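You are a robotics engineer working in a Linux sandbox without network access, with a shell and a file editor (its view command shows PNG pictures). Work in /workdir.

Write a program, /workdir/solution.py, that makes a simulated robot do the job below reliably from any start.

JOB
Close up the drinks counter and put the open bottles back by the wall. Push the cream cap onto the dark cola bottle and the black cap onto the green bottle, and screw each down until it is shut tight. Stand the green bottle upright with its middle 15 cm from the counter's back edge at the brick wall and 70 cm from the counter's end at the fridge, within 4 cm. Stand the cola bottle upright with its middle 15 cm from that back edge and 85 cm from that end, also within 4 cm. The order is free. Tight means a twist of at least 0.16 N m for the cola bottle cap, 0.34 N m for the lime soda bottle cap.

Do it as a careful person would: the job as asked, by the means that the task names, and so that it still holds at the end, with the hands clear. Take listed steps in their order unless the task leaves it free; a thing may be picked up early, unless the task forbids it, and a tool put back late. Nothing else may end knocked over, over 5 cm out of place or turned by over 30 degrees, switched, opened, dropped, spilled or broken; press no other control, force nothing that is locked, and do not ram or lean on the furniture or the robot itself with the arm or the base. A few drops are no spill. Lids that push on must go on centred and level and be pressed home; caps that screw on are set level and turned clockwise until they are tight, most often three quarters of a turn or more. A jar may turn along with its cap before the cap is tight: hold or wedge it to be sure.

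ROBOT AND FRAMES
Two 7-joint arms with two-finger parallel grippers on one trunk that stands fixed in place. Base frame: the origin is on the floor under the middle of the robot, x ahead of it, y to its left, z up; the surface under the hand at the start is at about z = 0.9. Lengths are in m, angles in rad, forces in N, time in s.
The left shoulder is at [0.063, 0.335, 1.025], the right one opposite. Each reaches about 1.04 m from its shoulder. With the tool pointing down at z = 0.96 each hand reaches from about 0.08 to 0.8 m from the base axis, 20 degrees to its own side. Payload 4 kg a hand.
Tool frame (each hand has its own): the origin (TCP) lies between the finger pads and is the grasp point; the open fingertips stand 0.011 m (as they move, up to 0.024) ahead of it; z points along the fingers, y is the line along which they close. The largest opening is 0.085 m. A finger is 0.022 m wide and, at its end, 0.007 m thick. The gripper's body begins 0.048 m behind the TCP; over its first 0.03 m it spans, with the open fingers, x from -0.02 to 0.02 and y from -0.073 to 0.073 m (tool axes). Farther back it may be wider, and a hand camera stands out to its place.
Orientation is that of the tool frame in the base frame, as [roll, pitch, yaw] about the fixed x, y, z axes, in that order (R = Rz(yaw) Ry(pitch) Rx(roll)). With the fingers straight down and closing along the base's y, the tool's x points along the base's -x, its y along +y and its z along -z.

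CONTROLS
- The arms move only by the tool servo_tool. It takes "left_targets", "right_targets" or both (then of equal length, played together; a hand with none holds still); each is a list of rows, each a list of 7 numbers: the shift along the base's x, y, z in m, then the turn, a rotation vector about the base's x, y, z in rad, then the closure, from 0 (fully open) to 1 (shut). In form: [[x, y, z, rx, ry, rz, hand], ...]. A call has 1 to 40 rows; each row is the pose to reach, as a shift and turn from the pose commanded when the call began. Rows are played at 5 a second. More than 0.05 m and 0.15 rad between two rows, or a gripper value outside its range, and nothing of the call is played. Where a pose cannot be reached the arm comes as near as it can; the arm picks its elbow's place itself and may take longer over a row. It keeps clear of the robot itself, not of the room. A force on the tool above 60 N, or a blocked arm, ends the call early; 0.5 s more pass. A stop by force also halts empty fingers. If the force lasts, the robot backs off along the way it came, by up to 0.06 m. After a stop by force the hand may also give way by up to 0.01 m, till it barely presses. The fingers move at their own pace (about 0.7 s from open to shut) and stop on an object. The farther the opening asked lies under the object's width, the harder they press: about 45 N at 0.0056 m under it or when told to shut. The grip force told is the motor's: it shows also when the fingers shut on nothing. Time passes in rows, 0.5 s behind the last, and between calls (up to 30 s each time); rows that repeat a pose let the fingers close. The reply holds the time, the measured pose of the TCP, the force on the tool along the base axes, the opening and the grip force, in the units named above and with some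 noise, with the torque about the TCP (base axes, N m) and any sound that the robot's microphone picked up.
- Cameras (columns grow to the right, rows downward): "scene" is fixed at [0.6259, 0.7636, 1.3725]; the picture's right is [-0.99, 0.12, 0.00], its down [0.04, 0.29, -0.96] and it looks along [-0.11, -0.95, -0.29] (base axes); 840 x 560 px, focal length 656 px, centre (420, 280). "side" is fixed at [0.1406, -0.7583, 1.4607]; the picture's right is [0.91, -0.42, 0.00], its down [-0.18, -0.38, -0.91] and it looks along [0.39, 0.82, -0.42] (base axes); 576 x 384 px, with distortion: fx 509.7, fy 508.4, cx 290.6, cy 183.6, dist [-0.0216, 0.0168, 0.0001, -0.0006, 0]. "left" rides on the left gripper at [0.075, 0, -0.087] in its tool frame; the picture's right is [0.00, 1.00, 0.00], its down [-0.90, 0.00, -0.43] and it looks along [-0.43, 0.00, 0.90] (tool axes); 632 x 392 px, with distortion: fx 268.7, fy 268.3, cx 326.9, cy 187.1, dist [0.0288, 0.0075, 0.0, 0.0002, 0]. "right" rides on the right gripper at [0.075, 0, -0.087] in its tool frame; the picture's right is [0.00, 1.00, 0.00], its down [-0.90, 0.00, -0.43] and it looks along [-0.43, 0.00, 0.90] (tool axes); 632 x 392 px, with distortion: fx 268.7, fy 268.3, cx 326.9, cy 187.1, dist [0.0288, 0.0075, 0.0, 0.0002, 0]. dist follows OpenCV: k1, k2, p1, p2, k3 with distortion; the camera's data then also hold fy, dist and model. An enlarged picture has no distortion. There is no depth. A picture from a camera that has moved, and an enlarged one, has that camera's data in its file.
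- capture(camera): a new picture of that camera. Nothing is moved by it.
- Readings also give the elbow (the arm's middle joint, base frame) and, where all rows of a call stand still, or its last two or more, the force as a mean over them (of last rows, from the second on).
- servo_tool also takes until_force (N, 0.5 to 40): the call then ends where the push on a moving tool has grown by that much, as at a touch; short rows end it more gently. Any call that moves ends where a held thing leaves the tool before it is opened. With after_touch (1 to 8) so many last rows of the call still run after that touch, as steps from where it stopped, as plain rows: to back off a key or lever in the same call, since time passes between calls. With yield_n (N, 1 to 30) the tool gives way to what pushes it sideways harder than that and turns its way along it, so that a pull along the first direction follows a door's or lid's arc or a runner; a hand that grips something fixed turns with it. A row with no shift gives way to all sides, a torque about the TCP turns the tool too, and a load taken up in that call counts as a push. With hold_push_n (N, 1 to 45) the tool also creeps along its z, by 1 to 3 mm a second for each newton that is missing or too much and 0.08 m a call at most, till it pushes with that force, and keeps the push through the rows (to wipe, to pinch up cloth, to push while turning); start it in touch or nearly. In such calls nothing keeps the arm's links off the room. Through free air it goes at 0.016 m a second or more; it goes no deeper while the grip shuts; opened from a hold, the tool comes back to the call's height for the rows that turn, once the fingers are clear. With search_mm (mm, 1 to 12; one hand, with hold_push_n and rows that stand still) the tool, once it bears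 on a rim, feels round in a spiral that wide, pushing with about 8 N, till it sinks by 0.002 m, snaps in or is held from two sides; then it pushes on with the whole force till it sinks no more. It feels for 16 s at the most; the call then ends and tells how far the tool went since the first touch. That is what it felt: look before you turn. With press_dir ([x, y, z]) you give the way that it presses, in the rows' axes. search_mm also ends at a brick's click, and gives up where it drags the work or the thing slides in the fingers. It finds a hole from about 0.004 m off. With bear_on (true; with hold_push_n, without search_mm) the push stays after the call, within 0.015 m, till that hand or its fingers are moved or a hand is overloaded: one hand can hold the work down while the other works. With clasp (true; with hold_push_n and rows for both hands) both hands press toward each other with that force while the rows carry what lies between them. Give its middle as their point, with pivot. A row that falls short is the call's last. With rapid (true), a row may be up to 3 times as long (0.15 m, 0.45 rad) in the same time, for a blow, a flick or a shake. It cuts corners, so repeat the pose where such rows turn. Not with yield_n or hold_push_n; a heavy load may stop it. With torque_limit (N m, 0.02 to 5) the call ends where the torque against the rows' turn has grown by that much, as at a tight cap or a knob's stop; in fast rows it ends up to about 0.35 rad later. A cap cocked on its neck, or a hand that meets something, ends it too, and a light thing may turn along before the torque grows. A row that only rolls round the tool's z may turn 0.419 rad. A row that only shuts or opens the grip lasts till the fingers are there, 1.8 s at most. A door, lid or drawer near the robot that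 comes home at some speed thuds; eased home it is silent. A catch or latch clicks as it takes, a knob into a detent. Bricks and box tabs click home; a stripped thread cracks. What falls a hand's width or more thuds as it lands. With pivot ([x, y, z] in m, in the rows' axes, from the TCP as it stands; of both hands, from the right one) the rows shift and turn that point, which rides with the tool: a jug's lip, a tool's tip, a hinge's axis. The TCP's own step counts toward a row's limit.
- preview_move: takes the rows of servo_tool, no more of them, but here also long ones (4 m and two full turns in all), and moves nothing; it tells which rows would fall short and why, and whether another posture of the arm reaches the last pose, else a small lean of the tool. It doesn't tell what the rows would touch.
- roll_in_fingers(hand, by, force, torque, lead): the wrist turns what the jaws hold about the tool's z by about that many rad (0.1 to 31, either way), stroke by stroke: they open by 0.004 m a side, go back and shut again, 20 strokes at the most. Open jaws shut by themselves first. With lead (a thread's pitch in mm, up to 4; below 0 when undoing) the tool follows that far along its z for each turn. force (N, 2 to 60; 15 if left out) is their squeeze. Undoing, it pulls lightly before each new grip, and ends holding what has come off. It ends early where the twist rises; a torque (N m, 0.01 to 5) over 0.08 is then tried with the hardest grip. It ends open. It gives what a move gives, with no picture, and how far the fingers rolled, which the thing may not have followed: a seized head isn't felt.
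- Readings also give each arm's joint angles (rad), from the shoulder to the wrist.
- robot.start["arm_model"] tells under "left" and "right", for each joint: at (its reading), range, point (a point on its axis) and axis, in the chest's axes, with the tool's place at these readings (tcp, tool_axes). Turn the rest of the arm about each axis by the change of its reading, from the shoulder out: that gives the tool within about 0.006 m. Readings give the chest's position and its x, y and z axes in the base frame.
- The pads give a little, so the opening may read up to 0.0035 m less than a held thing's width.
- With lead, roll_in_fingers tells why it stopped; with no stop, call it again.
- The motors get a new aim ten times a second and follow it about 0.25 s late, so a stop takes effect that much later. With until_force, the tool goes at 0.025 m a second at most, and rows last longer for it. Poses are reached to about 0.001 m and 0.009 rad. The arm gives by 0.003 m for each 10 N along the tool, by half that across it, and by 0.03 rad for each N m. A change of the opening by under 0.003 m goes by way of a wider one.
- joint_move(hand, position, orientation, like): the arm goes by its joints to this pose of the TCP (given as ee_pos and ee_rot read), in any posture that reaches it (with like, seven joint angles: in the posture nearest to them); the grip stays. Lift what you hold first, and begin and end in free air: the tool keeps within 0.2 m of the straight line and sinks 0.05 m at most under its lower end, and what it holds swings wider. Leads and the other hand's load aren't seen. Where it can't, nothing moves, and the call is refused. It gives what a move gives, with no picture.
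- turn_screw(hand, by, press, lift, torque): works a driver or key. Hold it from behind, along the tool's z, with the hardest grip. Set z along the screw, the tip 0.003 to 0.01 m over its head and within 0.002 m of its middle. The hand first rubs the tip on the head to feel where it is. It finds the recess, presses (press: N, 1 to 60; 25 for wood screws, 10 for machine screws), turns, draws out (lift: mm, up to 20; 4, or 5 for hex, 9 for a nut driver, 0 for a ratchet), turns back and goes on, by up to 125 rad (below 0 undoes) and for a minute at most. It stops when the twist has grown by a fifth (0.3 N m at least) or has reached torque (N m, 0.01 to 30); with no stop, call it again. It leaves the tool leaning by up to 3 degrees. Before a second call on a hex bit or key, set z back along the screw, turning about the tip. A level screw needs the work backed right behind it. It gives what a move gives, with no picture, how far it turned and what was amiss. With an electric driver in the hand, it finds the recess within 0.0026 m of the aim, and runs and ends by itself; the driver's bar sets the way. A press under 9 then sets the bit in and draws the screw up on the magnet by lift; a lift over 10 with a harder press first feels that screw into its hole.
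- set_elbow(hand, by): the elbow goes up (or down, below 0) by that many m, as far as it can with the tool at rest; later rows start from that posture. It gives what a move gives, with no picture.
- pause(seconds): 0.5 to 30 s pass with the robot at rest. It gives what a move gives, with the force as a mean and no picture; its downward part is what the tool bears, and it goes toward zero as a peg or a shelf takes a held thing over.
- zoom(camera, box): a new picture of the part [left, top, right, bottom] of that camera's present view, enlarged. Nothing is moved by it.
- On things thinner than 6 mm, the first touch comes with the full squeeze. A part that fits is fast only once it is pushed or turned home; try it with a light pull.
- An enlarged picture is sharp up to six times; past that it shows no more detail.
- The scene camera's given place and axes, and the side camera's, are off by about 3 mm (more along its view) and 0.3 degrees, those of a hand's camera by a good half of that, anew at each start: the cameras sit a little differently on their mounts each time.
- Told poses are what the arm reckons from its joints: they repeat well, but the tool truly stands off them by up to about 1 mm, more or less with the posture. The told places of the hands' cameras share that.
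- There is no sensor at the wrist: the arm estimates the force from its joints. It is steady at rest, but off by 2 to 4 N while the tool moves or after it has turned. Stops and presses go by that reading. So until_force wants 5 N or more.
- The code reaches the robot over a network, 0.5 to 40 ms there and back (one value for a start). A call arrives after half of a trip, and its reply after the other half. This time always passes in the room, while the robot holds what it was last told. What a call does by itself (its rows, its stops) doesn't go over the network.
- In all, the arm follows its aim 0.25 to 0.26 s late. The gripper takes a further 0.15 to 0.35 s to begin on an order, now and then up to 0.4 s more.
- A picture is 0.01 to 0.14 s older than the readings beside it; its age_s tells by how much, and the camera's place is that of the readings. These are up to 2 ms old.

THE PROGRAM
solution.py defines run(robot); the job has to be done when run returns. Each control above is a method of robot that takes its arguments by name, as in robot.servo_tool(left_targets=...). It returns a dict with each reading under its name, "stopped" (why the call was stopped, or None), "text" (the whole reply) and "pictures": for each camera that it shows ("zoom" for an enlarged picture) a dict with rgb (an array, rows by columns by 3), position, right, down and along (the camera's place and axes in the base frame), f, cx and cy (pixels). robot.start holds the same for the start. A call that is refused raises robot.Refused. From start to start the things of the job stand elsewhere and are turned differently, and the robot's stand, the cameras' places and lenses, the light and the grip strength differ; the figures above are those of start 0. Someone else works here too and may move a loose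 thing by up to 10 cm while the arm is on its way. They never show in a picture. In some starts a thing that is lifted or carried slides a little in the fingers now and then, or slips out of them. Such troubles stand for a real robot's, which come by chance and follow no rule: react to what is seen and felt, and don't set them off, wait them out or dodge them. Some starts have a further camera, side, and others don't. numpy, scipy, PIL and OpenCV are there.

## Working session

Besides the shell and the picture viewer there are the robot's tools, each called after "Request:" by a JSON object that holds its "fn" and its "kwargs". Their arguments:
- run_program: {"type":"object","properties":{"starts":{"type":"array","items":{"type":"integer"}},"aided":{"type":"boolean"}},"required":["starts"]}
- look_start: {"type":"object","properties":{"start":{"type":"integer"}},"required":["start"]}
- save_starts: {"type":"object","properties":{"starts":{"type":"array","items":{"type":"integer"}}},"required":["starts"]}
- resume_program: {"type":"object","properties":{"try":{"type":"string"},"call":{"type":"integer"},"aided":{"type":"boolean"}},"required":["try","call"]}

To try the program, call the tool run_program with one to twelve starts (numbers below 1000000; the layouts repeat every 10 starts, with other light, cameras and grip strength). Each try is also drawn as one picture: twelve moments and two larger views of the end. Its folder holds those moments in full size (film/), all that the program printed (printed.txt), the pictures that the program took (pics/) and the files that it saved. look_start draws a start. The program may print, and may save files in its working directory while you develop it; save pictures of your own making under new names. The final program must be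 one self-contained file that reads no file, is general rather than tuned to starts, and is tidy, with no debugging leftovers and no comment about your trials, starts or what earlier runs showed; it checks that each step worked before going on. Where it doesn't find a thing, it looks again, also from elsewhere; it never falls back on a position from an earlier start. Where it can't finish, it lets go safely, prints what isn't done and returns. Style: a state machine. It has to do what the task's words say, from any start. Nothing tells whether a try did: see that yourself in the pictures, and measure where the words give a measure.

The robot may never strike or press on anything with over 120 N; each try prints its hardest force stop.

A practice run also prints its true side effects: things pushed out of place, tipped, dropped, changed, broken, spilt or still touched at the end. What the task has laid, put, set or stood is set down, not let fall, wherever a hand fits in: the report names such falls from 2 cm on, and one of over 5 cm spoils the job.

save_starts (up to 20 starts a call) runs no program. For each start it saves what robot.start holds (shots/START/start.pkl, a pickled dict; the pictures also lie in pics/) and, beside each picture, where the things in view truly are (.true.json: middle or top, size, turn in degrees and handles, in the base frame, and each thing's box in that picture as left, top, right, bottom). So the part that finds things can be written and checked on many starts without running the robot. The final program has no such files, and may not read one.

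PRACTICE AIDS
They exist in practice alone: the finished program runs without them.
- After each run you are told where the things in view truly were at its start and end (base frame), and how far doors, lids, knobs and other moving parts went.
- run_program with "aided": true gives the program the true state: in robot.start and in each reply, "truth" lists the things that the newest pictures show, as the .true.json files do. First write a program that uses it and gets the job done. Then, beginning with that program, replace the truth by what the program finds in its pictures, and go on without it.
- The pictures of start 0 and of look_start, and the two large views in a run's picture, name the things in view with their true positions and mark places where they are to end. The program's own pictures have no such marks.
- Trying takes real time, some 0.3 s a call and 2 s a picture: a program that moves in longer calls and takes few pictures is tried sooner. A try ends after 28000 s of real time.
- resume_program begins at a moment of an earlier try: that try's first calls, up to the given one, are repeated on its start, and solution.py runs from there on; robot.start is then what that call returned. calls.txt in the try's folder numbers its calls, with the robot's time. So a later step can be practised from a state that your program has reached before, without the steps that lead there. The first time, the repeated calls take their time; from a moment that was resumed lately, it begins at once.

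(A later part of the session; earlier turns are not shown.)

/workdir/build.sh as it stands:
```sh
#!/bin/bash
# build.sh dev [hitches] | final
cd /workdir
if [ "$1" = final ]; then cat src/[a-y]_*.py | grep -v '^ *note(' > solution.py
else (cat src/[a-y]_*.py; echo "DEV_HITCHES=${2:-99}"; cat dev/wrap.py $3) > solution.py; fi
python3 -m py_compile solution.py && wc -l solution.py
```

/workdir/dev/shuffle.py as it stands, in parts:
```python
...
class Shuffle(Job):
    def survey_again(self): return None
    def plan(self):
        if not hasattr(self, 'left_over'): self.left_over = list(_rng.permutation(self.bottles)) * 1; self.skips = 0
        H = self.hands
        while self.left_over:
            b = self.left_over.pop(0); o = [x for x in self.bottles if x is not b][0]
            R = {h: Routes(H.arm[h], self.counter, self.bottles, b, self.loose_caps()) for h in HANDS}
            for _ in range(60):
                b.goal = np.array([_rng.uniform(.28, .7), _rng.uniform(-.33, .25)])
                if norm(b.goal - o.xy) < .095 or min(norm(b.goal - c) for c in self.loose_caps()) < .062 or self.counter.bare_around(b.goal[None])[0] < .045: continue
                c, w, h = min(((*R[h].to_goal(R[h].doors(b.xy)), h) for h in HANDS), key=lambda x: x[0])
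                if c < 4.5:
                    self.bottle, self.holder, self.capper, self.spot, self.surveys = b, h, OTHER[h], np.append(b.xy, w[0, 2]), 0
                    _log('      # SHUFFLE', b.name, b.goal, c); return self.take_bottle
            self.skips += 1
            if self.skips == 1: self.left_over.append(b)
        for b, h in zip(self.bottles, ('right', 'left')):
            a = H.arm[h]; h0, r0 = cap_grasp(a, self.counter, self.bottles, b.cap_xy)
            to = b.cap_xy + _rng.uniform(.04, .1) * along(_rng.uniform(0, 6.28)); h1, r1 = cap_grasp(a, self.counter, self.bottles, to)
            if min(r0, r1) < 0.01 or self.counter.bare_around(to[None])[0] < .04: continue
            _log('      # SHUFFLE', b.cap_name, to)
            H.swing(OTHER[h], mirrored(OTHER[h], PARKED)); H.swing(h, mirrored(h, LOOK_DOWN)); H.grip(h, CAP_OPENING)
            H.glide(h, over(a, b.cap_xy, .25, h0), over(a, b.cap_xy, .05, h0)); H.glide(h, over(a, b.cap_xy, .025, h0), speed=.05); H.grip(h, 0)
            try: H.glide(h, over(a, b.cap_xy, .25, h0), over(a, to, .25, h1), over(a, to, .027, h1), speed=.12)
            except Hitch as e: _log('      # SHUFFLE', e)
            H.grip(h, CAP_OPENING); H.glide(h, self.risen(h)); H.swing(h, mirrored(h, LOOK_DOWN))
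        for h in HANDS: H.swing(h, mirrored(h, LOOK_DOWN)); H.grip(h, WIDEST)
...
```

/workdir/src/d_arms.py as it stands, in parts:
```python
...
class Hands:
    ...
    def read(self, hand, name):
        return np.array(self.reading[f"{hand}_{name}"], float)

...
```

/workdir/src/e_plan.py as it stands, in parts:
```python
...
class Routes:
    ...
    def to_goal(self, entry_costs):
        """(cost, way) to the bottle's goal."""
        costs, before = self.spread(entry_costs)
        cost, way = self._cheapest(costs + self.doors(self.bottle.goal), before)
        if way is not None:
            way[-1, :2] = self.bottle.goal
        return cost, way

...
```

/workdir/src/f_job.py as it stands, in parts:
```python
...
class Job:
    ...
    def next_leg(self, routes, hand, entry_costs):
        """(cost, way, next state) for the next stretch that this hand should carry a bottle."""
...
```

```bash
cd /workdir && sed -n 1,290p src/f_job.py
```

```text
# ---------------------------------------------------------------- the job

CARRY_LIFT = 0.016
SIGHTING_GAP = 0.055          # of the TCP over a neck ring or a cap's middle while they are measured
NECK_OPENING = 0.044          # of the fingers round a cap that sits on its neck
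HALF_SQUEEZE = 0.0042         # so far under a thing's width the fingers press with part of their force
WOUND_UP = 2.7                # the wrist's twist before a clockwise stroke
ALL_OVER = (0.72, 0.0), 0.52  # the middle and half width of the square that is searched
LEAST_CAP_SCORE, SURE_CAP_SCORE = 0.3, 0.48
LEAST_CONTRAST = 0.6
MOST_GOES = 8
MOST_HITCHES = 14

PARKED = (0.2, 0.56, 1.24, 0.5, DOWN)
READY = (0.66, 0.26, 1.25, -0.15, 0.05)
LOOK_DOWN = (0.45, 0.22, 1.24, 0.0, 1.47)
LOOK_AHEAD = (0.52, 0.2, 1.25, 0.0, 0.95)
LOOK_AT_WALL = {"left": (0.56, 0.16, 1.23, -0.2, 0.25), "right": (0.56, -0.16, 1.23, -0.2, 0.25)}
LOOK_AT_FRONT = (0.36, -0.04, 1.24, 0.0, 1.47)
LOOK_AT_END = (0.46, -0.36, 1.25, -0.9, 0.55)
FROM_ELSEWHERE = np.array([(0, 0, 0, 0, 0), (-0.08, -0.04, 0, -0.35, 0), (0.01, 0.1, -0.01, 0.3, 0)])


def mirrored(hand, pose):
    """A pose given for the left hand, for either."""
    return np.multiply(pose, (1, SIDE[hand], 1, SIDE[hand], 1))


def clockwise(angle, rows):
    return np.outer(np.linspace(0, angle, rows + 1)[1:], (0, 0, 0, 0, 0, -1))


class Job:
    """The state machine. A state is a method that returns the next state, or None at the end.
    A state whose check fails raises Hitch; the hands then let go safely and look afresh."""

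    def __init__(self, robot):
        self.hands = Hands(robot)
        self.bottles = job_bottles()
        self.wall = self.end = self.counter = None
        self.surveys = 0                    # in a row, each from other lookouts
        self.goes = 0                       # at a cap that has moved or lies wrongly
        self.bottle = self.holder = self.capper = None
        self.spot = None                    # (x, y, heading) of the holding hand at the bottle
        self.holds_bottle = self.holds_cap = False
        self.camera_error = None            # of the capping hand, along its tool's x and y
        self.cap_as_gripped = None

    def run(self):
        state, hitches = self.survey, 0
        while state and hitches <= MOST_HITCHES + 1:
            try:
                state = state()
            except Hitch as hitch:
                print(f"{state.__name__}: {hitch}")
                state, hitches = self.let_go, hitches + 1
            if state == self.survey and hitches >= MOST_HITCHES:
                break
        for bottle in self.bottles:
            if not bottle.tight:
                print(f"Not done: the {bottle.cap_name} is not tight on the {bottle.name}.")
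            if not bottle.in_place:
                print(f"Not done: the {bottle.name} was not seen standing at its place by the wall.")

    # ---- states

    def survey(self):
        """Find the bottles, the loose caps, the clutter and the counter's edges."""
        hands, shift = self.hands, FROM_ELSEWHERE[self.surveys % len(FROM_ELSEWHERE)]
        self.surveys += 1
        views = {}
        for hand in HANDS:
            hands.grip(hand, WIDEST)
            lookouts = [("down", mirrored(hand, LOOK_DOWN + shift)), ("ahead", mirrored(hand, LOOK_AHEAD + shift)),
                        ("wall", LOOK_AT_WALL[hand] + shift * (1, -0.5, 1, 0.3, 0))]
            if hand == "right":
                lookouts.insert(1, ("front", LOOK_AT_FRONT + shift * (0.5, 0, 1, 1, 0)))
            for name, pose in lookouts if hands.pose(hand)[4] > 0.8 else lookouts[::-1]:
                views[hand, name] = self.look_from(hand, pose)
        if self.end is None:
            at_wall = [views[hand, "wall"] for hand in HANDS]
            at_end = self.look_from("right", LOOK_AT_END + shift * (1, 0.5, 1, 0.3, 0))
            self.wall = find_wall(*at_wall)
            if self.wall is not None:
                self.end = find_end([*at_wall, views["right", "ahead"], at_end], self.wall)
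            note("edges", self.wall, self.end)
        views = list(views.values())
        missing = self.find_things(views) + ["counter's edges"] * (self.end is None)
        if missing:
            print("survey: not found:", ", ".join(missing))
            if self.end is None or self.survey_again():
                return self.survey_again()
        known = np.vstack([self.bottle_balls(0.012)] + [np.append(above(xy, 0.007), 0.03) for xy in self.loose_caps()])
        front = find_front(views, self.wall)
        self.counter = Counter(self.wall, self.end, front, find_clutter(views, known, self.wall, front),
                               find_clear_lids(views, known))
        for bottle in (each for each in self.bottles if not each.in_place):
            bottle.goal = self.counter.place(bottle.from_end)
        return self.plan

    def plan(self):
        """Choose the bottle to deal with, the hand that holds it and the side to take it from."""
        to_do = [bottle for bottle in self.bottles if not (bottle.tight and bottle.in_place)]
        if not to_do:
            return None
        options = []
        for bottle in (each for each in to_do if each.xy is not None and (each.cap_on or each.cap_xy is not None)):
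            for hand in (each for each in HANDS if bottle.takes[each] < MOST_GOES):
                routes = Routes(self.hands.arm[hand], self.counter, self.seen_bottles(), bottle, self.loose_caps())
                cost, way, _ = self.next_leg(routes, hand, routes.doors(bottle.xy))
                note("option", bottle.name, hand, cost)
                if way is not None:
                    options.append((cost + 0.4 * bottle.takes[hand], bottle, hand, np.append(bottle.xy, way[0, 2])))
        if not options:
            print("plan: no safe way to a bottle was found")
            return self.survey_again()
        _, self.bottle, self.holder, self.spot = min(options, key=lambda option: option[0])
        self.capper, self.surveys = OTHER[self.holder], 0
        self.bottle.takes[self.holder] += 1
        return self.take_bottle

    def take_bottle(self):
        """Come down before the bottle, watching it all the way, and close the fingers on its body."""
        hands, hand, bottle = self.hands, self.holder, self.bottle
        hands.swing(self.capper, mirrored(self.capper, PARKED))
        hands.swing(hand, mirrored(hand, READY))
        hands.swing(hand, hovering(hands.arm[hand], self.spot))
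        ahead = along(self.spot[2])
        for height, slack in ((0.25, 0.024), (0.19, 0.01), (0.13, 0.01), (HOLD_HEIGHT, 0.01)):
            hands.glide(hand, holding(self.spot, STANDOFF, height), speed=0.15)
            view = hands.look(hand)
            if height > 0.15:
                xy, contrast = fit_neck(view, bottle, slack + 0.006)
                score = search([view], bottle_pattern(bottle), xy, 0.0)[1] * (contrast > LEAST_CONTRAST)
                note("approach ring", bottle.name, xy, score, contrast)
            else:
                xy, score = search([view], bottle_pattern(bottle), bottle.xy, 0.024)
                note("approach", bottle.name, xy, score)
                xy -= np.clip((xy - bottle.xy) @ ahead, -0.012, 0.012) * ahead
            if score < bottle.least_score / 2 or norm(xy - bottle.xy) > slack:
                raise Hitch(f"the {bottle.name} is no longer where it was")
            bottle.xy = self.spot[:2] = xy
        hands.glide(hand, holding(self.spot, 0.045), holding(self.spot), speed=0.08)
        self.grip_bottle()
        return self.carry

    def carry(self):
        """Carry the bottle, low over the counter, to the work spot or to its goal and stand it there."""
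        hands, hand = self.hands, self.holder
        self.follow_loose_things()
        routes = Routes(hands.arm[hand], self.counter, self.seen_bottles(), self.bottle, self.loose_caps())
        _, way, then = self.next_leg(routes, hand, routes.at(self.spot))
        if way is None:
            raise Hitch(f"there is no clear way for the {self.bottle.name}")
        note("way", way[0], way[-1], len(way))
        if len(way) > 1:
            way[0] = self.spot
            lifted = holding(way, height=HOLD_HEIGHT + CARRY_LIFT)
            hands.glide(hand, lifted[0], speed=0.04)
            self.check_bottle_held()
            hands.glide(hand, *lifted[1:], speed=0.1, spin=0.4)
            self.check_bottle_held()
            hands.raise_elbow(hand)
            if not self.stand_bottle():
                return self.let_go
            if then == self.sight_neck:
                hands.glide(hand, holding(self.spot), speed=0.04)
                self.grip_bottle()
        return then

    def sight_neck(self):
        """Two looks from opposite sides give the neck's true place and the camera's own error."""
        hands, hand, bottle = self.hands, self.capper, self.bottle
        hands.grip(hand, CAP_OPENING)
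        hands.glide(hand, self.over_neck(OVER_BOTTLES, WOUND_UP - np.pi))
        sightings = []
        for twist in (WOUND_UP - np.pi, WOUND_UP):
            pose = self.over_neck(bottle.height - RING_DEPTH + SIGHTING_GAP, twist)
            hands.glide(hand, pose)
            xy, contrast = fit_neck(hands.look(hand), bottle)
            note("ring", bottle.name, xy, contrast)
            if contrast < LEAST_CONTRAST:
                raise Hitch(f"the neck of the {bottle.name} was not found")
            sightings.append(xy)
        bottle.xy = np.mean(sightings, axis=0)
        self.camera_error = (sightings[-1] - bottle.xy) @ tool_axes(pose)[:2, :2]
        note("neck", bottle.name, bottle.xy, self.camera_error)
        if norm(self.camera_error) > 0.009:
            raise Hitch(f"the views of the {bottle.name}'s neck disagree")
        return self.run_down if bottle.cap_on else self.fetch_cap

    def fetch_cap(self):
        """Come down over the cap, watching it all the way, pick it up and bring it over the neck."""
        hands, hand, bottle = self.hands, self.capper, self.bottle
        arm, heading = hands.arm[hand], self.cap_heading()
        hands.glide(hand, self.risen(hand), over(arm, bottle.cap_xy, OVER_BOTTLES, heading))
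        for height in (0.15, CAP_HEIGHT / 2 + SIGHTING_GAP, 0.042):
            pose = over(arm, bottle.cap_xy, height, heading)
            hands.glide(hand, pose)
            view = hands.look(hand)
            xy, score = search([view], cap_pattern(bottle), bottle.cap_xy, 0.13, self.bottle_balls(0.004))
            if score < LEAST_CAP_SCORE:
                raise Hitch(f"the {bottle.cap_name} is no longer where it was")
            if bottle.cap_handled and height < 0.15:
                xy, bottle.cap_top = fit_fallen_cap(view, bottle, xy)
                note("fallen", bottle.cap_name, xy, bottle.cap_top)
                bottle.cap_handled = bottle.cap_on_side or bottle.cap_overturned
            if not bottle.cap_handled:
                xy = fit_cap(view, bottle, xy)
            xy = xy - tool_axes(pose)[:2, :2] @ self.camera_error
            note("cap fit", bottle.cap_name, xy, score)
            moved, bottle.cap_xy = norm(xy - bottle.cap_xy) > 0.01, xy
            if moved and self.another_go():
                return self.fetch_cap
            if bottle.cap_handled and height < 0.15:
                ends_hidden = abs(bottle.cap_top @ tool_axes(pose)[:, 1]) > 0.75
                return self.fetch_cap if ends_hidden and self.another_go() else self.tip_cap
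        hands.glide(hand, *(over(arm, xy, height, heading) for height in (0.04, CAP_GRIP_HEIGHT)), speed=0.05)
        self.grip_cap()
        self.cap_as_gripped = self.cap_in_fingers()
        hands.glide(hand, over(arm, xy, 0.06, heading), speed=0.05)
        self.check_cap_held()
        hands.glide(hand, over(arm, xy, OVER_BOTTLES, heading), self.over_neck(OVER_BOTTLES, WOUND_UP), speed=0.15)
        self.check_cap_held()
        return self.set_cap

    def tip_cap(self):
        """Tip a fallen cap from its top onto its side, or from its side onto its open end."""
        hands, hand, bottle = self.hands, self.capper, self.bottle
        if not self.another_go():
            raise Hitch(f"the {bottle.cap_name} does not come to lie on its open end")
        pitch = LEANT_BACK if bottle.cap_overturned else DOWN
        heading = self.cap_heading(pitch)
        pick = pose_at(bottle.cap_xy + 0.007 * bottle.cap_overturned * along(heading), 0.027, heading, pitch)
        put = self.roomy_pose(0.035, LEANT_AHEAD)
        ways_down = [[over(hands.arm[hand], pose[:2], OVER_BOTTLES, pose[3]), pose_at(pose[:2], 0.065, pose[3], DOWN),
                      pose_at(pose[:2], 0.06, *pose[3:])] for pose in (pick, put)]
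        hands.glide(hand, self.risen(hand), *ways_down[0])
        hands.glide(hand, pick, speed=0.05)
        self.grip_cap()
        bottle.cap_xy, bottle.cap_top = put[:2], UP
        hands.glide(hand, *ways_down[0][::-1], *ways_down[1], put, speed=0.12)
        hands.feel_down(hand, 0.016)
        self.release_cap(CAP_OPENING)
        hands.glide(hand, *ways_down[1][::-1], speed=0.12)
        return self.fetch_cap

    def set_cap(self):
        """Lower the cap over the neck, allowing for any slide in the fingers, push it on and let it settle level."""
        hands, hand, bottle = self.hands, self.capper, self.bottle
        hands.glide(hand, self.over_neck(bottle.height + CAP_GRIP_HEIGHT + 0.018, WOUND_UP), speed=0.08)
        slide = self.cap_in_fingers() - self.cap_as_gripped
        note("slide", slide)
        slide *= np.abs(slide) > (0.0015, 1.0, 0.0025)
        on_rim = bottle.height + CAP_GRIP_HEIGHT - slide[2]
        pose = self.over_neck(on_rim + 0.006, WOUND_UP)
        pose[:2] -= tool_axes(pose)[:2, 0] * slide[0]
        hands.glide(hand, pose, speed=0.05)
        touched = hands.feel_down(hand, 0.03)
        note("sunk", COUNTER_Z + on_rim - hands.pose(hand)[2], touched)
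        for width in (4, 9):
            self.check_cap_held()
            if touched and hands.pose(hand)[2] > COUNTER_Z + on_rim - 0.006:
                hands.play(hand, np.zeros((10, 6)), hold_push_n=8, search_mm=width)
                note("searched", COUNTER_Z + on_rim - hands.pose(hand)[2], touched)
        if not touched or hands.pose(hand)[2] > COUNTER_Z + on_rim - 0.004:
            raise Hitch(f"the {bottle.cap_name} did not go over the neck")
        self.release_cap(2 * CAP_RADIUS + 0.005)
        bottle.cap_on, bottle.cap_xy = True, None
        return self.run_down

    def run_down(self):
        """Start the thread under a push, then screw the cap down with a light grip that slips once it binds."""
        hands, hand = self.hands, self.capper
        hands.grip(hand, NECK_OPENING)
        self.wind_up(WOUND_UP)
        self.turn_cap(0.0, 1.0, 10, 8, torque_limit=0.6)
        hands.grip(hand, NECK_OPENING)
        self.wind_up(WOUND_UP)
        self.turn_cap(2 * CAP_RADIUS - HALF_SQUEEZE, 4.2, 40, 5)
        hands.grip(hand, NECK_OPENING)
        return self.tighten

    def tighten(self):
        """Turn the cap on with a firm grip till the twist that both wrists feel, against what they
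        feel once the fingers are open again, is well over what is asked."""
        hands, hand, bottle = self.hands, self.capper, self.bottle
        twists = []
        while len(twists) < 8:
```

```bash
cd /workdir && sed -n 290,520p src/f_job.py; cat dev/wrap.py
```

```text
        while len(twists) < 8:
            spare = hands.arm[hand].twist(hands.pose(hand)) + WOUND_UP
            if not twists or spare < 1.5:
                self.wind_up(0.8)
            self.turn_cap(0.0, 1.4, 40, 5, torque_limit=bottle.tight_twist + 0.3)
            hands.play(hand, clockwise(0.08, 4))
            loaded = self.felt_twist()
            hands.grip(hand, NECK_OPENING)
            twists.append(loaded - self.felt_twist())
            note("twist", twists[-1], hands.arm[hand].twist(hands.pose(hand)))
            if twists[-1] > bottle.tight_twist + 0.2 or sum(twists[-3:]) / 3 > bottle.tight_twist + 0.1:
                hands.glide(hand, self.risen(hand), speed=0.1)
                bottle.tight = True
                return self.carry
        raise Hitch(f"the {bottle.cap_name} did not get tight")

    def let_go(self):
        """Set down whatever the hands hold and draw them clear."""
        hands, hand = self.hands, self.capper
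        if self.bottle is None:
            return self.survey
        if self.holds_cap and hands.gap(hand) > 0.005:
            put = self.roomy_pose(0.05, DOWN)
            hands.glide(hand, self.risen(hand), over(hands.arm[hand], put[:2], OVER_BOTTLES, put[3]), put)
            hands.feel_down(hand, 0.03)
        self.holds_cap = False
        if hands.pose(hand)[2] < COUNTER_Z + 0.3:
            hands.grip(hand, max(hands.gap(hand), NECK_OPENING))
            hands.glide(hand, self.risen(hand), speed=0.1)
        if self.holds_bottle:
            self.stand_bottle()
        hands.swing(hand, mirrored(hand, PARKED))
        hand = self.holder
        hands.grip(hand, WIDEST)
        pose = hands.pose(hand)
        if pose[2] < COUNTER_Z + 0.28:
            ahead = np.clip((self.spot[:2] - pose[:2]) @ along(pose[3]), 0.0, STANDOFF)
            spot = np.append(pose[:2] + ahead * along(pose[3]), pose[3])
            hands.glide(hand, holding(spot, STANDOFF, pose[2] - COUNTER_Z), speed=0.08)
            hands.glide(hand, hovering(hands.arm[hand], spot))
        hands.swing(hand, mirrored(hand, READY))
        self.bottle = None
        return self.survey

    # ---- looking

    def survey_again(self):
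        return self.survey if self.surveys < len(FROM_ELSEWHERE) else None

    def look_from(self, hand, pose):
        self.hands.swing(hand, pose)
        return self.hands.look(hand)

    def seen_bottles(self):
        return [bottle for bottle in self.bottles if bottle.xy is not None]

    def loose_caps(self):
        return [bottle.cap_xy for bottle in self.bottles if bottle.cap_xy is not None]

    def bottle_balls(self, margin):
        return np.vstack([np.empty((0, 4))] + [bottle_balls(bottle, margin) for bottle in self.seen_bottles()])

    def find_things(self, views):
        """Look for the bottles and the loose caps all over the counter; returns the names of those missing."""
        for bottle in self.bottles:
            bottle.xy = bottle.cap_xy = None
        missing = []
        for bottle in self.bottles:
            patterns = [bottle_pattern(replace(bottle, cap_on=cap_on)) for cap_on in {bottle.tight, True}]
            xy, score = max((search(views, pattern, *ALL_OVER, self.bottle_balls(0.0)) for pattern in patterns),
                            key=lambda found: found[1])
            note("survey", bottle.name, xy, score)
            if score > bottle.least_score:
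                bottle.xy = xy
            else:
                missing.append(bottle.name)
        for bottle in (each for each in self.bottles if not each.tight):
            xy, score = search(views, cap_pattern(bottle), *ALL_OVER, self.bottle_balls(0.004))
            note("survey", bottle.cap_name, xy, score)
            may_be_on = bottle.cap_handled and bottle.xy is not None and score < SURE_CAP_SCORE
            bottle.cap_on = may_be_on and wears_cap(views, bottle)
            if bottle.cap_on:
                continue
            if score > LEAST_CAP_SCORE:
                bottle.cap_xy = xy
            else:
                missing.append(bottle.cap_name)
        return missing

    def follow_loose_things(self):
        """Check that the other bottle still stands where it did, and see where the loose caps are now."""
        views = [self.look_from(self.capper, mirrored(self.capper, lookout)) for lookout in (LOOK_AHEAD, LOOK_DOWN)]
        views.append(self.hands.look(self.holder))
        for bottle in (each for each in self.seen_bottles() if each is not self.bottle):
            there, nearby = (search(views, bottle_pattern(bottle), bottle.xy, half, bottle_balls(self.bottle, 0.004))[1]
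                             for half in (0.0, 0.13))
            note("follow", bottle.name, there, nearby)
            if nearby > there + 0.15:
                raise Hitch(f"the {bottle.name} is no longer where it was")
        for bottle in (each for each in self.bottles if each.cap_xy is not None):
            xy, score = search(views, cap_pattern(bottle), bottle.cap_xy, 0.13, self.bottle_balls(0.004))
            note("follow", bottle.cap_name, xy, score)
            if score > SURE_CAP_SCORE and norm(xy - bottle.cap_xy) > 0.015:
                bottle.cap_xy = xy

    def cap_in_fingers(self):
        pose = self.hands.pose(self.capper)
        return fit_held_cap(self.hands.look(self.capper), self.bottle, pose, pose[2] - COUNTER_Z - CAP_GRIP_HEIGHT)

    # ---- handling

    def next_leg(self, routes, hand, entry_costs):
        """(cost, way, next state) for the next stretch that this hand should carry a bottle."""
        bottle = routes.bottle
        if bottle.tight:
            legs = [(*routes.to_goal(entry_costs), self.let_go)]
        else:
            legs = [(*routes.to_work_spot(entry_costs, self.hands.arm[OTHER[hand]]), self.sight_neck)]
        cost, way = routes.to_open_space(entry_costs, [other.xy for other in routes.others] + self.loose_caps())
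        if way is not None and norm(way[-1, :2] - bottle.xy) > 0.05:
            legs.append((cost + 3, way, self.let_go))
        return min(legs, key=lambda leg: leg[0])

    def another_go(self):
        self.goes += 1
        return self.goes <= MOST_GOES

    def grasp_at(self, xy, pitch, headings=None):
        return cap_grasp(self.hands.arm[self.capper], self.counter, self.seen_bottles(), xy,
                         self.hands.balls(self.holder), pitch, headings)

    def cap_heading(self, pitch=DOWN):
        """A heading that leaves the hand room at the loose cap; along its axis if it lies on its side."""
        to_top = bearing(self.bottle.cap_top)
        for headings in ([to_top], [to_top + np.pi]) if self.bottle.cap_on_side else (None,):
            heading, room = self.grasp_at(self.bottle.cap_xy, pitch, headings)
            note("cap grasp", pitch, heading, room)
            if room > 0:
                return heading
        raise Hitch(f"there is no room for the hand at the {self.bottle.cap_name}")

    def roomy_pose(self, height, pitch):
        """A pose over bare counter near the loose cap that leaves the hand most room."""
        other_caps, options = [xy for xy in self.loose_caps() if xy is not self.bottle.cap_xy], []
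        for xy in square(self.bottle.cap_xy, 0.25, 0.05):
            heading, room = self.grasp_at(xy, pitch)
            bare = min([self.counter.bare_around(xy[None])[0]] + [norm(xy - other) - 0.04 for other in other_caps])
            room = min(room, bare - 0.05, 0.05)
            options.append((room - 0.02 * norm(xy - self.bottle.cap_xy), pose_at(xy, height, heading, pitch)))
        room, pose = max(options, key=lambda option: option[0])
        note("roomy", room, pose)
        if room <= 0:
            raise Hitch(f"there is no room to put the {self.bottle.cap_name} down")
        return pose

    def grip_cap(self):
        """Whatever becomes of the cap from here on, it may not lie the same way up afterwards."""
        self.hands.grip(self.capper, 0.0)
        self.holds_cap = self.bottle.cap_handled = True
        self.check_cap_held()

    def release_cap(self, gap):
        self.check_cap_held()
        self.hands.grip(self.capper, gap)
        self.holds_cap = False

    def grip_bottle(self):
        self.hands.grip(self.holder, 0.0)
        self.holds_bottle, self.goes = True, 0
        self.check_bottle_held()

    def stand_bottle(self):
        """Lower the bottle till the counter bears it and loosen the fingers. One that leans is first pressed
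        on its foot and rolled upright about the foot's edge. Tells whether it had kept its place in the fingers."""
        hands, hand = self.hands, self.holder
        hands.feel_down(hand, CARRY_LIFT + 0.012)
        self.holds_bottle = False
        kept_place = hands.pose(hand)[2] < COUNTER_Z + HOLD_HEIGHT + 0.01
        for goes_left in (3, 2, 1, 0):
            pose = hands.pose(hand)
            self.spot, self.bottle.xy, height = pose[[0, 1, 3]], pose[:2], pose[2] - COUNTER_Z
            can_roll = goes_left and height > 0.052 and hands.gap(hand) > self.bottle.radius
            lean = can_roll and fit_lean(hands.look(hand), self.bottle, pose)
            if not lean:
                break
            hands.grip(hand, hands.gap(hand) - HALF_SQUEEZE)
            shifts = np.outer(-height * lean * ramp(np.arange(15), 3, 14), along(pose[3]))
            push = float(np.clip(0.78 * hands.read(hand, "grasp_force"), 8, 25))
            note("P", push)
            hands.play(hand, shifts @ np.eye(2, 6), hold_push_n=push, press_dir=[0, 0, -1])
            kept_place = False
        hands.grip(hand, 2 * self.bottle.radius + 0.008)
        return kept_place

    def check_bottle_held(self):
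        if abs(self.hands.gap(self.holder) - 2 * self.bottle.radius + 0.002) > 0.005:
            raise Hitch(f"the {self.bottle.name} is not in the fingers")

    def check_cap_held(self):
        if abs(self.hands.gap(self.capper) - 2 * CAP_RADIUS + 0.001) > 0.003:
            raise Hitch(f"the {self.bottle.cap_name} is not in the fingers")

    def over_neck(self, height, twist):
        heading = bearing(self.bottle.xy - self.hands.arm[self.capper].shoulder[:2]) + twist
        return pose_at(self.bottle.xy, height, heading, DOWN)

    def risen(self, hand):
        pose = self.hands.pose(hand)
        return over(self.hands.arm[hand], pose[:2], max(pose[2] - COUNTER_Z, OVER_BOTTLES), pose[3])

    def wind_up(self, twist):
        """Turn the open fingers back round the cap on the neck."""
        self.hands.glide(self.capper, self.over_neck(self.bottle.top + 0.004, twist), speed=0.05)

    def turn_cap(self, gap, angle, rows, push, **guards):
        """Grip the cap on the neck and turn it clockwise under a push."""
        hands, hand = self.hands, self.capper
        idle_force = hands.read(hand, "ft_force")[2]
        hands.grip(hand, gap)
        self.check_cap_held()
        hands.play(hand, clockwise(angle, rows), hold_push_n=float(np.clip(push + idle_force, 1, 12)), **guards)

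    def felt_twist(self):
        self.hands.call("pause", seconds=1.5)
        return (self.hands.read(self.capper, "moment")[2] - self.hands.read(self.holder, "moment")[2]) / 2


def run(robot):
    Job(robot).run()


# ======================= development only
import pickle, sys, time, traceback
np.set_printoptions(precision=4, suppress=True, linewidth=250)
_N = {'green bottle': 'lime soda bottle', 'cola bottle': 'cola bottle', 'black cap': 'lime soda bottle cap', 'cream cap': 'cola bottle cap'}
_T = {}; _LOG = open('log.txt', 'w')
def _log(*a): print(*a, file=_LOG, flush=True)
def note(*a):
    a = [round(float(x), 4) if isinstance(x, (float, np.floating)) else x for x in a]
    if len(a) > 2 and isinstance(a[1], str) and a[1] in _N and isinstance(a[2], np.ndarray) and _N[a[1]] in _T:
        a.append('ERRmm ' + str((1000 * (a[2] - _T[_N[a[1]]]['centre'][:2])).round(1)))
    _log('      #', *a)
def _state():
    names = [f.name for f in traceback.extract_stack()]
    k = max(i for i, n in enumerate(names) if n == 'run')
    return '/'.join(n for n in names[k + 1:-2] if n not in ('call', 'play', '<listcomp>'))
class _Proxy:
    def __init__(s, r):
        s._r = r; s.start = r.start; s.Refused = r.Refused; s.n = 0; s._truth(r.start)
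    def _truth(s, r):
        for o in r.get('truth') or []:
            if o['name'] in ('coffee stirrer', 'straw'): continue
            old = _T.get(o['name']); _T[o['name']] = o
            if 'centre' in o and ((old is None and o['name'] in _N.values()) or old is not None and (np.abs(np.subtract(old['centre'], o['centre'])).max() > 0.0005 or old.get('tilt') != o.get('tilt') or old.get('yaw') != o.get('yaw'))):
                _log('      T', o['name'], o['centre'], 'yaw', o.get('yaw'), 'tilt', o.get('tilt'))
    def __getattr__(s, name):
        f = getattr(s._r, name)
        def g(**kw):
            s.n += 1
            try: r = f(**kw)
            except s.Refused as e:
                _log(s.n, _state(), 'REFUSED', e); raise
            h = kw.get('hand') or ('left' if 'left_targets' in kw else 'right' if 'right_targets' in kw else None)
            line = f"{s.n} t={r.get('t')} {_state()}"
            if h: line += f" {h[0].upper()} {r[h+'_ee_pos']} F{r[h+'_ft_force']} M{r[h+'_moment']} gap {r[h+'_finger_gap']} {r[h+'_grasp_force']}N el {np.round(r[h+'_elbow'],2)}"
            _log(line)
            if r.get('stopped'): _log('      STOP', r['stopped'])
            if name not in ('capture', 'zoom'):
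                for l in r['text'].split('\n'):
                    if not l.startswith(('stopped', 'left_', 'right_', 't:', 'chest')) and 'joints allow' not in l and l.strip(): _log('      |', l[:260])
            s._truth(r)
            return r
        return g
_init = View.__init__; _count = [0]
def _view(self, picture, robot_balls=(), finger_gap=None):
    _count[0] += 1; p = dict(picture); p['png'] = cv2.imencode('.png', np.asarray(p.pop('rgb')))[1]
    p.update(balls=robot_balls, gap=finger_gap, truth=dict(_T))
    pickle.dump(p, open(f"v{_count[0]:03d}_{_state().split('/')[0]}.pkl", 'wb')); _log('      view', _count[0])
    _init(self, picture, robot_balls, finger_gap)
View.__init__ = _view
_run = run
MOST_HITCHES = min(MOST_HITCHES, DEV_HITCHES)
def run(robot):
    _print = print
    globals()['print'] = lambda *a, **k: (_print(*a, **k), None if 'file' in k else _print('      PRINT', *a, file=_LOG, flush=True))
    _run(_Proxy(robot))
```

```bash
cd /workdir && for d in runs/043_start63 runs/043_start68; do echo == $d; grep -E '# (survey|follow|SHUFFLE|twist)|PRINT' $d/log.txt | cut -c1-130; done
```

```text
== runs/043_start63
      # survey green bottle [0.6752 0.0623] 0.8943 ERRmm [2.2 1.3]
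      # survey cola bottle [0.491 0.108] 0.496 ERRmm [-0. -1.]
      # survey black cap [ 0.4619 -0.0948] 0.7362 ERRmm [ 1.9 -0.8]
      # survey cream cap [0.4608 0.2657] 0.7341 ERRmm [ 0.8 -0.3]
      # SHUFFLE cola bottle [ 0.547  -0.0184] 0.23542669428418503
      # follow green bottle 0.8913 0.8913
      # follow black cap [ 0.4611 -0.0967] 0.4488 ERRmm [ 1.1 -2.7]
      # follow cream cap [0.5329 0.1562] 0.1048 ERRmm [  72.9 -109.8]
      PRINT carry: there is no clear way for the cola bottle
      # survey green bottle [0.6749 0.0623] 0.8996 ERRmm [1.9 1.3]
      # survey cola bottle [0.491  0.1079] 0.4842 ERRmm [ 0.  -1.1]
      # survey black cap [ 0.462  -0.0946] 0.7395 ERRmm [ 2.  -0.6]
      # survey cream cap [0.4613 0.2667] 0.7325 ERRmm [1.3 0.7]
      # SHUFFLE green bottle [0.6456 0.037 ] 0.13571369675038486
      # follow cola bottle 0.2075 0.2088
      # follow black cap [ 0.4622 -0.0918] 0.8747 ERRmm [2.2 2.2]
      # follow cream cap [0.4616 0.2666] 0.6711 ERRmm [1.6 0.6]
      # survey green bottle [0.6552 0.0011] 0.9038 ERRmm [1.2 1.1]
      # survey cola bottle [0.4912 0.108 ] 0.4865 ERRmm [ 0.2 -1. ]
      # survey black cap [ 0.4618 -0.0946] 0.736 ERRmm [ 1.8 -0.6]
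      # survey cream cap [0.4609 0.266 ] 0.7397 ERRmm [ 0.9 -0. ]
      # SHUFFLE black cap [ 0.3955 -0.022 ]
      # SHUFFLE cream cap [0.3748 0.2549]
      PRINT Not done: the black cap is not tight on the green bottle.
      PRINT Not done: the green bottle was not seen standing at its place by the wall.
      PRINT Not done: the cream cap is not tight on the cola bottle.
      PRINT Not done: the cola bottle was not seen standing at its place by the wall.
      PRINT --- job
      # survey green bottle [0.6553 0.0011] 0.9049 ERRmm [1.3 1.1]
      # survey cola bottle [0.491  0.1079] 0.4847 ERRmm [ 0.  -1.1]
      # survey black cap [ 0.3953 -0.0228] 0.869 ERRmm [2.3 0.2]
      # survey cream cap [0.375  0.2555] 0.7674 ERRmm [1.  0.5]
      # follow green bottle 0.8169 0.8169
      # follow black cap [0.5269 0.0837] 0.1287 ERRmm [133.9 106.7]
      # follow cream cap [0.3771 0.2544] 0.7327 ERRmm [ 3.1 -0.6]
      # twist 0.645 0.687
      # follow green bottle 0.8139 0.8164
      # follow black cap [0.5276 0.1001] 0.209 ERRmm [134.6 123.1]
      # survey green bottle [0.6554 0.001 ] 0.9045 ERRmm [1.4 1. ]
      # survey cola bottle [0.9307 0.0096] 0.633 ERRmm [2.7 1.6]
      # survey black cap [ 0.395  -0.0225] 0.8608 ERRmm [2.  0.5]
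      # follow green bottle 0.6669 0.6673
      # follow black cap [ 0.3942 -0.0236] 0.7502 ERRmm [ 1.2 -0.6]
      # survey green bottle [0.6551 0.001 ] 0.9049 ERRmm [1.1 1. ]
      # survey cola bottle [0.9549 0.0302] 0.674 ERRmm [3.9 2.2]
      # survey black cap [ 0.395  -0.0228] 0.869 ERRmm [2.  0.2]
      # follow cola bottle 0.4023 0.4019
      # follow black cap [ 0.394  -0.0237] 0.7621 ERRmm [ 1.  -0.7]
      # survey green bottle [0.5752 0.0019] 0.9107 ERRmm [0.2 0.9]
      # survey cola bottle [0.9547 0.0305] 0.6843 ERRmm [3.7 2.5]
      # survey black cap [ 0.395  -0.0226] 0.868 ERRmm [2.  0.4]
      # follow cola bottle 0.0 0.0423
      # follow black cap [ 0.394  -0.0239] 0.7618 ERRmm [ 1.  -0.9]
      # twist 0.995 0.3887
      # follow cola bottle 0.0 0.0409
      # survey green bottle [ 0.9514 -0.1012] 0.8827 ERRmm [-0.6  1.8]
      # survey cola bottle [0.9523 0.0298] 0.6676 ERRmm [1.3 1.8]
== runs/043_start68
      # survey green bottle [ 0.5161 -0.024 ] 0.8732 ERRmm [0.1 1. ]
      # survey cola bottle [0.6347 0.0236] 0.505 ERRmm [-0.3 -0.4]
      # survey black cap [ 0.349  -0.2585] 0.8764 ERRmm [1.  1.5]
      # survey cream cap [0.3478 0.0986] 0.6888 ERRmm [-0.2 -1.4]
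      # SHUFFLE green bottle [0.6607 0.1434] 1.6311590037436035
      # follow cola bottle 0.4195 0.4175
      # follow black cap [ 0.349  -0.2616] 0.5765 ERRmm [ 1.  -1.6]
      # follow cream cap [0.3481 0.0998] 0.5981 ERRmm [ 0.1 -0.2]
      # survey green bottle [ 0.4753 -0.0814] 0.7721 ERRmm [-1.7  3.6]
      # survey cola bottle [0.6351 0.0238] 0.5205 ERRmm [ 0.1 -0.2]
      # survey black cap [ 0.3487 -0.259 ] 0.8874 ERRmm [0.7 1. ]
      # survey cream cap [0.3478 0.0984] 0.6922 ERRmm [-0.2 -1.6]
      # SHUFFLE cola bottle [0.4818 0.0167] 1.5287137706513816
      # follow green bottle 0.7972 0.7954
      # follow black cap [ 0.349  -0.2597] 0.8707 ERRmm [1.  0.3]
      # follow cream cap [0.3478 0.0973] 0.7 ERRmm [-0.2 -2.7]
      # survey green bottle [ 0.4752 -0.0814] 0.7709 ERRmm [-1.8  3.6]
      # survey cola bottle [0.5942 0.0628] 0.4648 ERRmm [ 0.2 -1.2]
      # survey black cap [ 0.3489 -0.259 ] 0.8762 ERRmm [0.9 1. ]
      # survey cream cap [0.3479 0.0983] 0.6946 ERRmm [-0.1 -1.7]
      # SHUFFLE black cap [ 0.4037 -0.2231]
      # SHUFFLE cream cap [0.3639 0.0512]
      PRINT Not done: the black cap is not tight on the green bottle.
      PRINT Not done: the green bottle was not seen standing at its place by the wall.
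      PRINT Not done: the cream cap is not tight on the cola bottle.
      PRINT Not done: the cola bottle was not seen standing at its place by the wall.
      PRINT --- job
      # survey green bottle [ 0.4754 -0.0815] 0.7732 ERRmm [-1.6  3.5]
      # survey cola bottle [0.5944 0.063 ] 0.4745 ERRmm [ 0.4 -1. ]
      # survey black cap [ 0.4044 -0.2228] 0.8696 ERRmm [0.4 0.2]
      # survey cream cap [0.3636 0.0511] 0.6779 ERRmm [-0.4 -0.9]
      # follow cola bottle 0.7141 0.7246
      # follow black cap [ 0.4048 -0.223 ] 0.8386 ERRmm [ 0.8 -0. ]
      # follow cream cap [0.3585 0.044 ] 0.2565 ERRmm [-5.5 -8. ]
      # twist 0.6 0.4479
      # follow cola bottle 0.6926 0.6906
      # follow cream cap [0.3616 0.0504] 0.2733 ERRmm [-2.4 -1.6]
      # survey green bottle [ 0.8967 -0.1657] 0.8054 ERRmm [-3.3  2.3]
      # survey cola bottle [0.5944 0.0629] 0.4833 ERRmm [ 0.4 -1.1]
      # survey cream cap [0.3637 0.0513] 0.6811 ERRmm [-0.3 -0.7]
      # follow green bottle 0.3502 0.3502
      # follow cream cap [0.3641 0.0523] 0.6177 ERRmm [0.1 0.3]
      # twist 0.57 0.0646
      # follow green bottle 0.3502 0.3502
      # survey green bottle [ 0.8968 -0.1657] 0.7733 ERRmm [-3.2  2.3]
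      # survey cola bottle [ 0.9015 -0.0153] 0.6349 ERRmm [-0.5  1.7]
```

```bash
cd /workdir && awk '/--- job/{f=1} f' runs/043_start63/log.txt | grep -E '# (way|lean|P |option|edges|survey)|PRINT|STOP|T (cola|lime soda) bottle \[' | cut -c1-170 | tail -90
```

```text
      # survey black cap [ 0.3953 -0.0228] 0.869 ERRmm [2.3 0.2]
      # survey cream cap [0.375  0.2555] 0.7674 ERRmm [1.  0.5]
      # option green bottle left 5.4097
      # option green bottle right inf
      # option cola bottle left inf
      # option cola bottle right 2.3062
      # way [0.49   0.1051 1.2   ] [0.49   0.1051 1.2   ] 1
      T cola bottle [0.491, 0.109, 0.988] yaw 139.0 tilt 0
      T cola bottle [0.491, 0.109, 0.987] yaw 139.0 tilt 0
      STOP stopped in row 20 (left hand): the force on the tool changed by as much as was asked; the commanded pose now lies on the row's line, as far along as the tool g
      T cola bottle [0.491, 0.109, 0.988] yaw 139.0 tilt 0
      T cola bottle [0.491, 0.109, 0.987] yaw 139.0 tilt 0
      T cola bottle [0.491, 0.109, 0.988] yaw 139.0 tilt 0
      STOP stopped in row 3 (left hand): the torque grew by the amount asked; the commanded pose is now the measured one
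      T cola bottle [0.491, 0.109, 0.987] yaw 138.0 tilt 0
      T cola bottle [0.492, 0.109, 0.988] yaw 137.0 tilt 0
      T cola bottle [0.491, 0.109, 0.987] yaw 139.0 tilt 0
      # way [0.4919 0.1086 1.2   ] [0.9517 0.0283 0.75  ] 33
      T cola bottle [0.491, 0.108, 1.003] yaw 139.0 tilt 0
      T cola bottle [0.954, 0.022, 0.991] yaw 118.0 tilt 28
      T cola bottle [0.964, 0.04, 0.99] yaw 120.0 tilt 28
      STOP stopped in row 10 (right hand): the force on the tool changed by as much as was asked; the commanded pose now lies on the row's line, as far along as the tool 
      T cola bottle [0.964, 0.04, 0.987] yaw 120.0 tilt 28
      # lean 0.35 2.8715 1.6156
      # P 16.926
      T cola bottle [0.944, 0.022, 0.99] yaw 118.0 tilt 11
      # lean 0.3 3.1783 2.5956
      # P 16.926
      T cola bottle [0.926, 0.007, 0.988] yaw 118.0 tilt 1
      # lean 0.0 3.2857 3.2857
      T cola bottle [0.928, 0.008, 0.987] yaw 118.0 tilt 0
      # survey green bottle [0.6554 0.001 ] 0.9045 ERRmm [1.4 1. ]
      # survey cola bottle [0.9307 0.0096] 0.633 ERRmm [2.7 1.6]
      # survey black cap [ 0.395  -0.0225] 0.8608 ERRmm [2.  0.5]
      # option green bottle left 4.6906
      # option green bottle right 4.6963
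      # option cola bottle left 0.1524
      # option cola bottle right 2.106
      T cola bottle [0.929, 0.009, 0.988] yaw 119.0 tilt 0
      T cola bottle [0.93, 0.01, 0.988] yaw 119.0 tilt 0
      # way [ 0.9297  0.0091 -0.45  ] [ 0.9517  0.0283 -0.45  ] 2
      T cola bottle [0.929, 0.01, 1.003] yaw 119.0 tilt 1
      T cola bottle [0.951, 0.028, 1.005] yaw 119.0 tilt 1
      STOP stopped in row 23 (left hand): the force on the tool changed by as much as was asked; the commanded pose now lies on the row's line, as far along as the tool g
      T cola bottle [0.952, 0.028, 0.988] yaw 119.0 tilt 0
      # lean 0.0 2.5125 2.5125
      T cola bottle [0.951, 0.028, 0.987] yaw 119.0 tilt 0
      # survey green bottle [0.6551 0.001 ] 0.9049 ERRmm [1.1 1. ]
      # survey cola bottle [0.9549 0.0302] 0.674 ERRmm [3.9 2.2]
      # survey black cap [ 0.395  -0.0228] 0.869 ERRmm [2.  0.2]
      # option green bottle left 4.7841
      # option green bottle right 4.7841
      T lime soda bottle [0.656, 0.001, 0.998] yaw 41.0 tilt 1
      # way [ 0.6579 -0.0009 -0.75  ] [ 0.5779 -0.0009 -0.75  ] 5
      T lime soda bottle [0.655, 0.002, 0.998] yaw 39.0 tilt 0
      T lime soda bottle [0.575, 0.001, 0.999] yaw 39.0 tilt 0
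      STOP stopped in row 6 (left hand): the force on the tool changed by as much as was asked; the commanded pose now lies on the row's line, as far along as the tool go
      T lime soda bottle [0.575, 0.001, 0.998] yaw 39.0 tilt 0
      # lean 0.0 2.4433 2.4433
      # survey green bottle [0.5752 0.0019] 0.9107 ERRmm [0.2 0.9]
      # survey cola bottle [0.9547 0.0305] 0.6843 ERRmm [3.7 2.5]
      # survey black cap [ 0.395  -0.0226] 0.868 ERRmm [2.  0.4]
      # option green bottle left 3.3198
      # option green bottle right 3.8065
      T lime soda bottle [0.576, 0.001, 0.998] yaw 39.0 tilt 0
      # way [ 0.5772 -0.0005 -1.2   ] [ 0.5372 -0.1805 -1.95  ] 10
      T lime soda bottle [0.576, 0.002, 1.014] yaw 39.0 tilt 1
      T lime soda bottle [0.537, -0.179, 1.015] yaw -4.0 tilt 1
      STOP stopped in row 21 (left hand): the force on the tool changed by as much as was asked; the commanded pose now lies on the row's line, as far along as the tool g
      T lime soda bottle [0.537, -0.179, 0.998] yaw -4.0 tilt 1
      # lean 0.0 2.472 2.472
      T lime soda bottle [0.537, -0.178, 0.998] yaw -4.0 tilt 0
      T lime soda bottle [0.537, -0.179, 0.998] yaw -4.0 tilt 0
      T lime soda bottle [0.537, -0.179, 0.998] yaw -5.0 tilt 0
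      STOP stopped in row 22 (right hand): the force on the tool changed by as much as was asked; the commanded pose now lies on the row's line, as far along as the tool 
      T lime soda bottle [0.537, -0.179, 0.998] yaw -6.0 tilt 0
      T lime soda bottle [0.537, -0.179, 0.998] yaw -5.0 tilt 0
      STOP stopped in row 12 (right hand): the torque grew by the amount asked; the commanded pose is now the measured one
      T lime soda bottle [0.537, -0.179, 0.998] yaw -8.0 tilt 0
      T lime soda bottle [0.537, -0.178, 0.998] yaw -10.0 tilt 0
      T lime soda bottle [0.537, -0.179, 0.998] yaw -8.0 tilt 0
      # way [ 0.5372 -0.1799 -1.95  ] [ 0.9539 -0.1037 -0.45  ] 21
      T lime soda bottle [0.537, -0.18, 1.014] yaw -7.0 tilt 0
      T lime soda bottle [0.953, -0.103, 1.013] yaw 79.0 tilt 1
      STOP stopped in row 25 (left hand): the force on the tool changed by as much as was asked; the commanded pose now lies on the row's line, as far along as the tool g
      T lime soda bottle [0.953, -0.103, 0.998] yaw 79.0 tilt 0
      # lean 0.0 2.2436 2.2436
      T lime soda bottle [0.952, -0.103, 0.998] yaw 79.0 tilt 0
      # survey green bottle [ 0.9514 -0.1012] 0.8827 ERRmm [-0.6  1.8]
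      # survey cola bottle [0.9523 0.0298] 0.6676 ERRmm [1.3 1.8]
```

```bash
cd /workdir && python3 - <<'E'
s=open('dev/shuffle.py').read()
s=s.replace("    def survey_again(self): return None\n","    def survey_again(self): return None\n    def next_leg(self, routes, hand, e): return (*routes.to_goal(e), self.let_go)\n")
s=s.replace("            a = H.arm[h]; h0","            if b.cap_xy is None: continue\n            a = H.arm[h]; h0")
open('dev/shuffle.py','w').write(s)
E
./build.sh dev 8 dev/shuffle.py
```

```text
1600 solution.py
```

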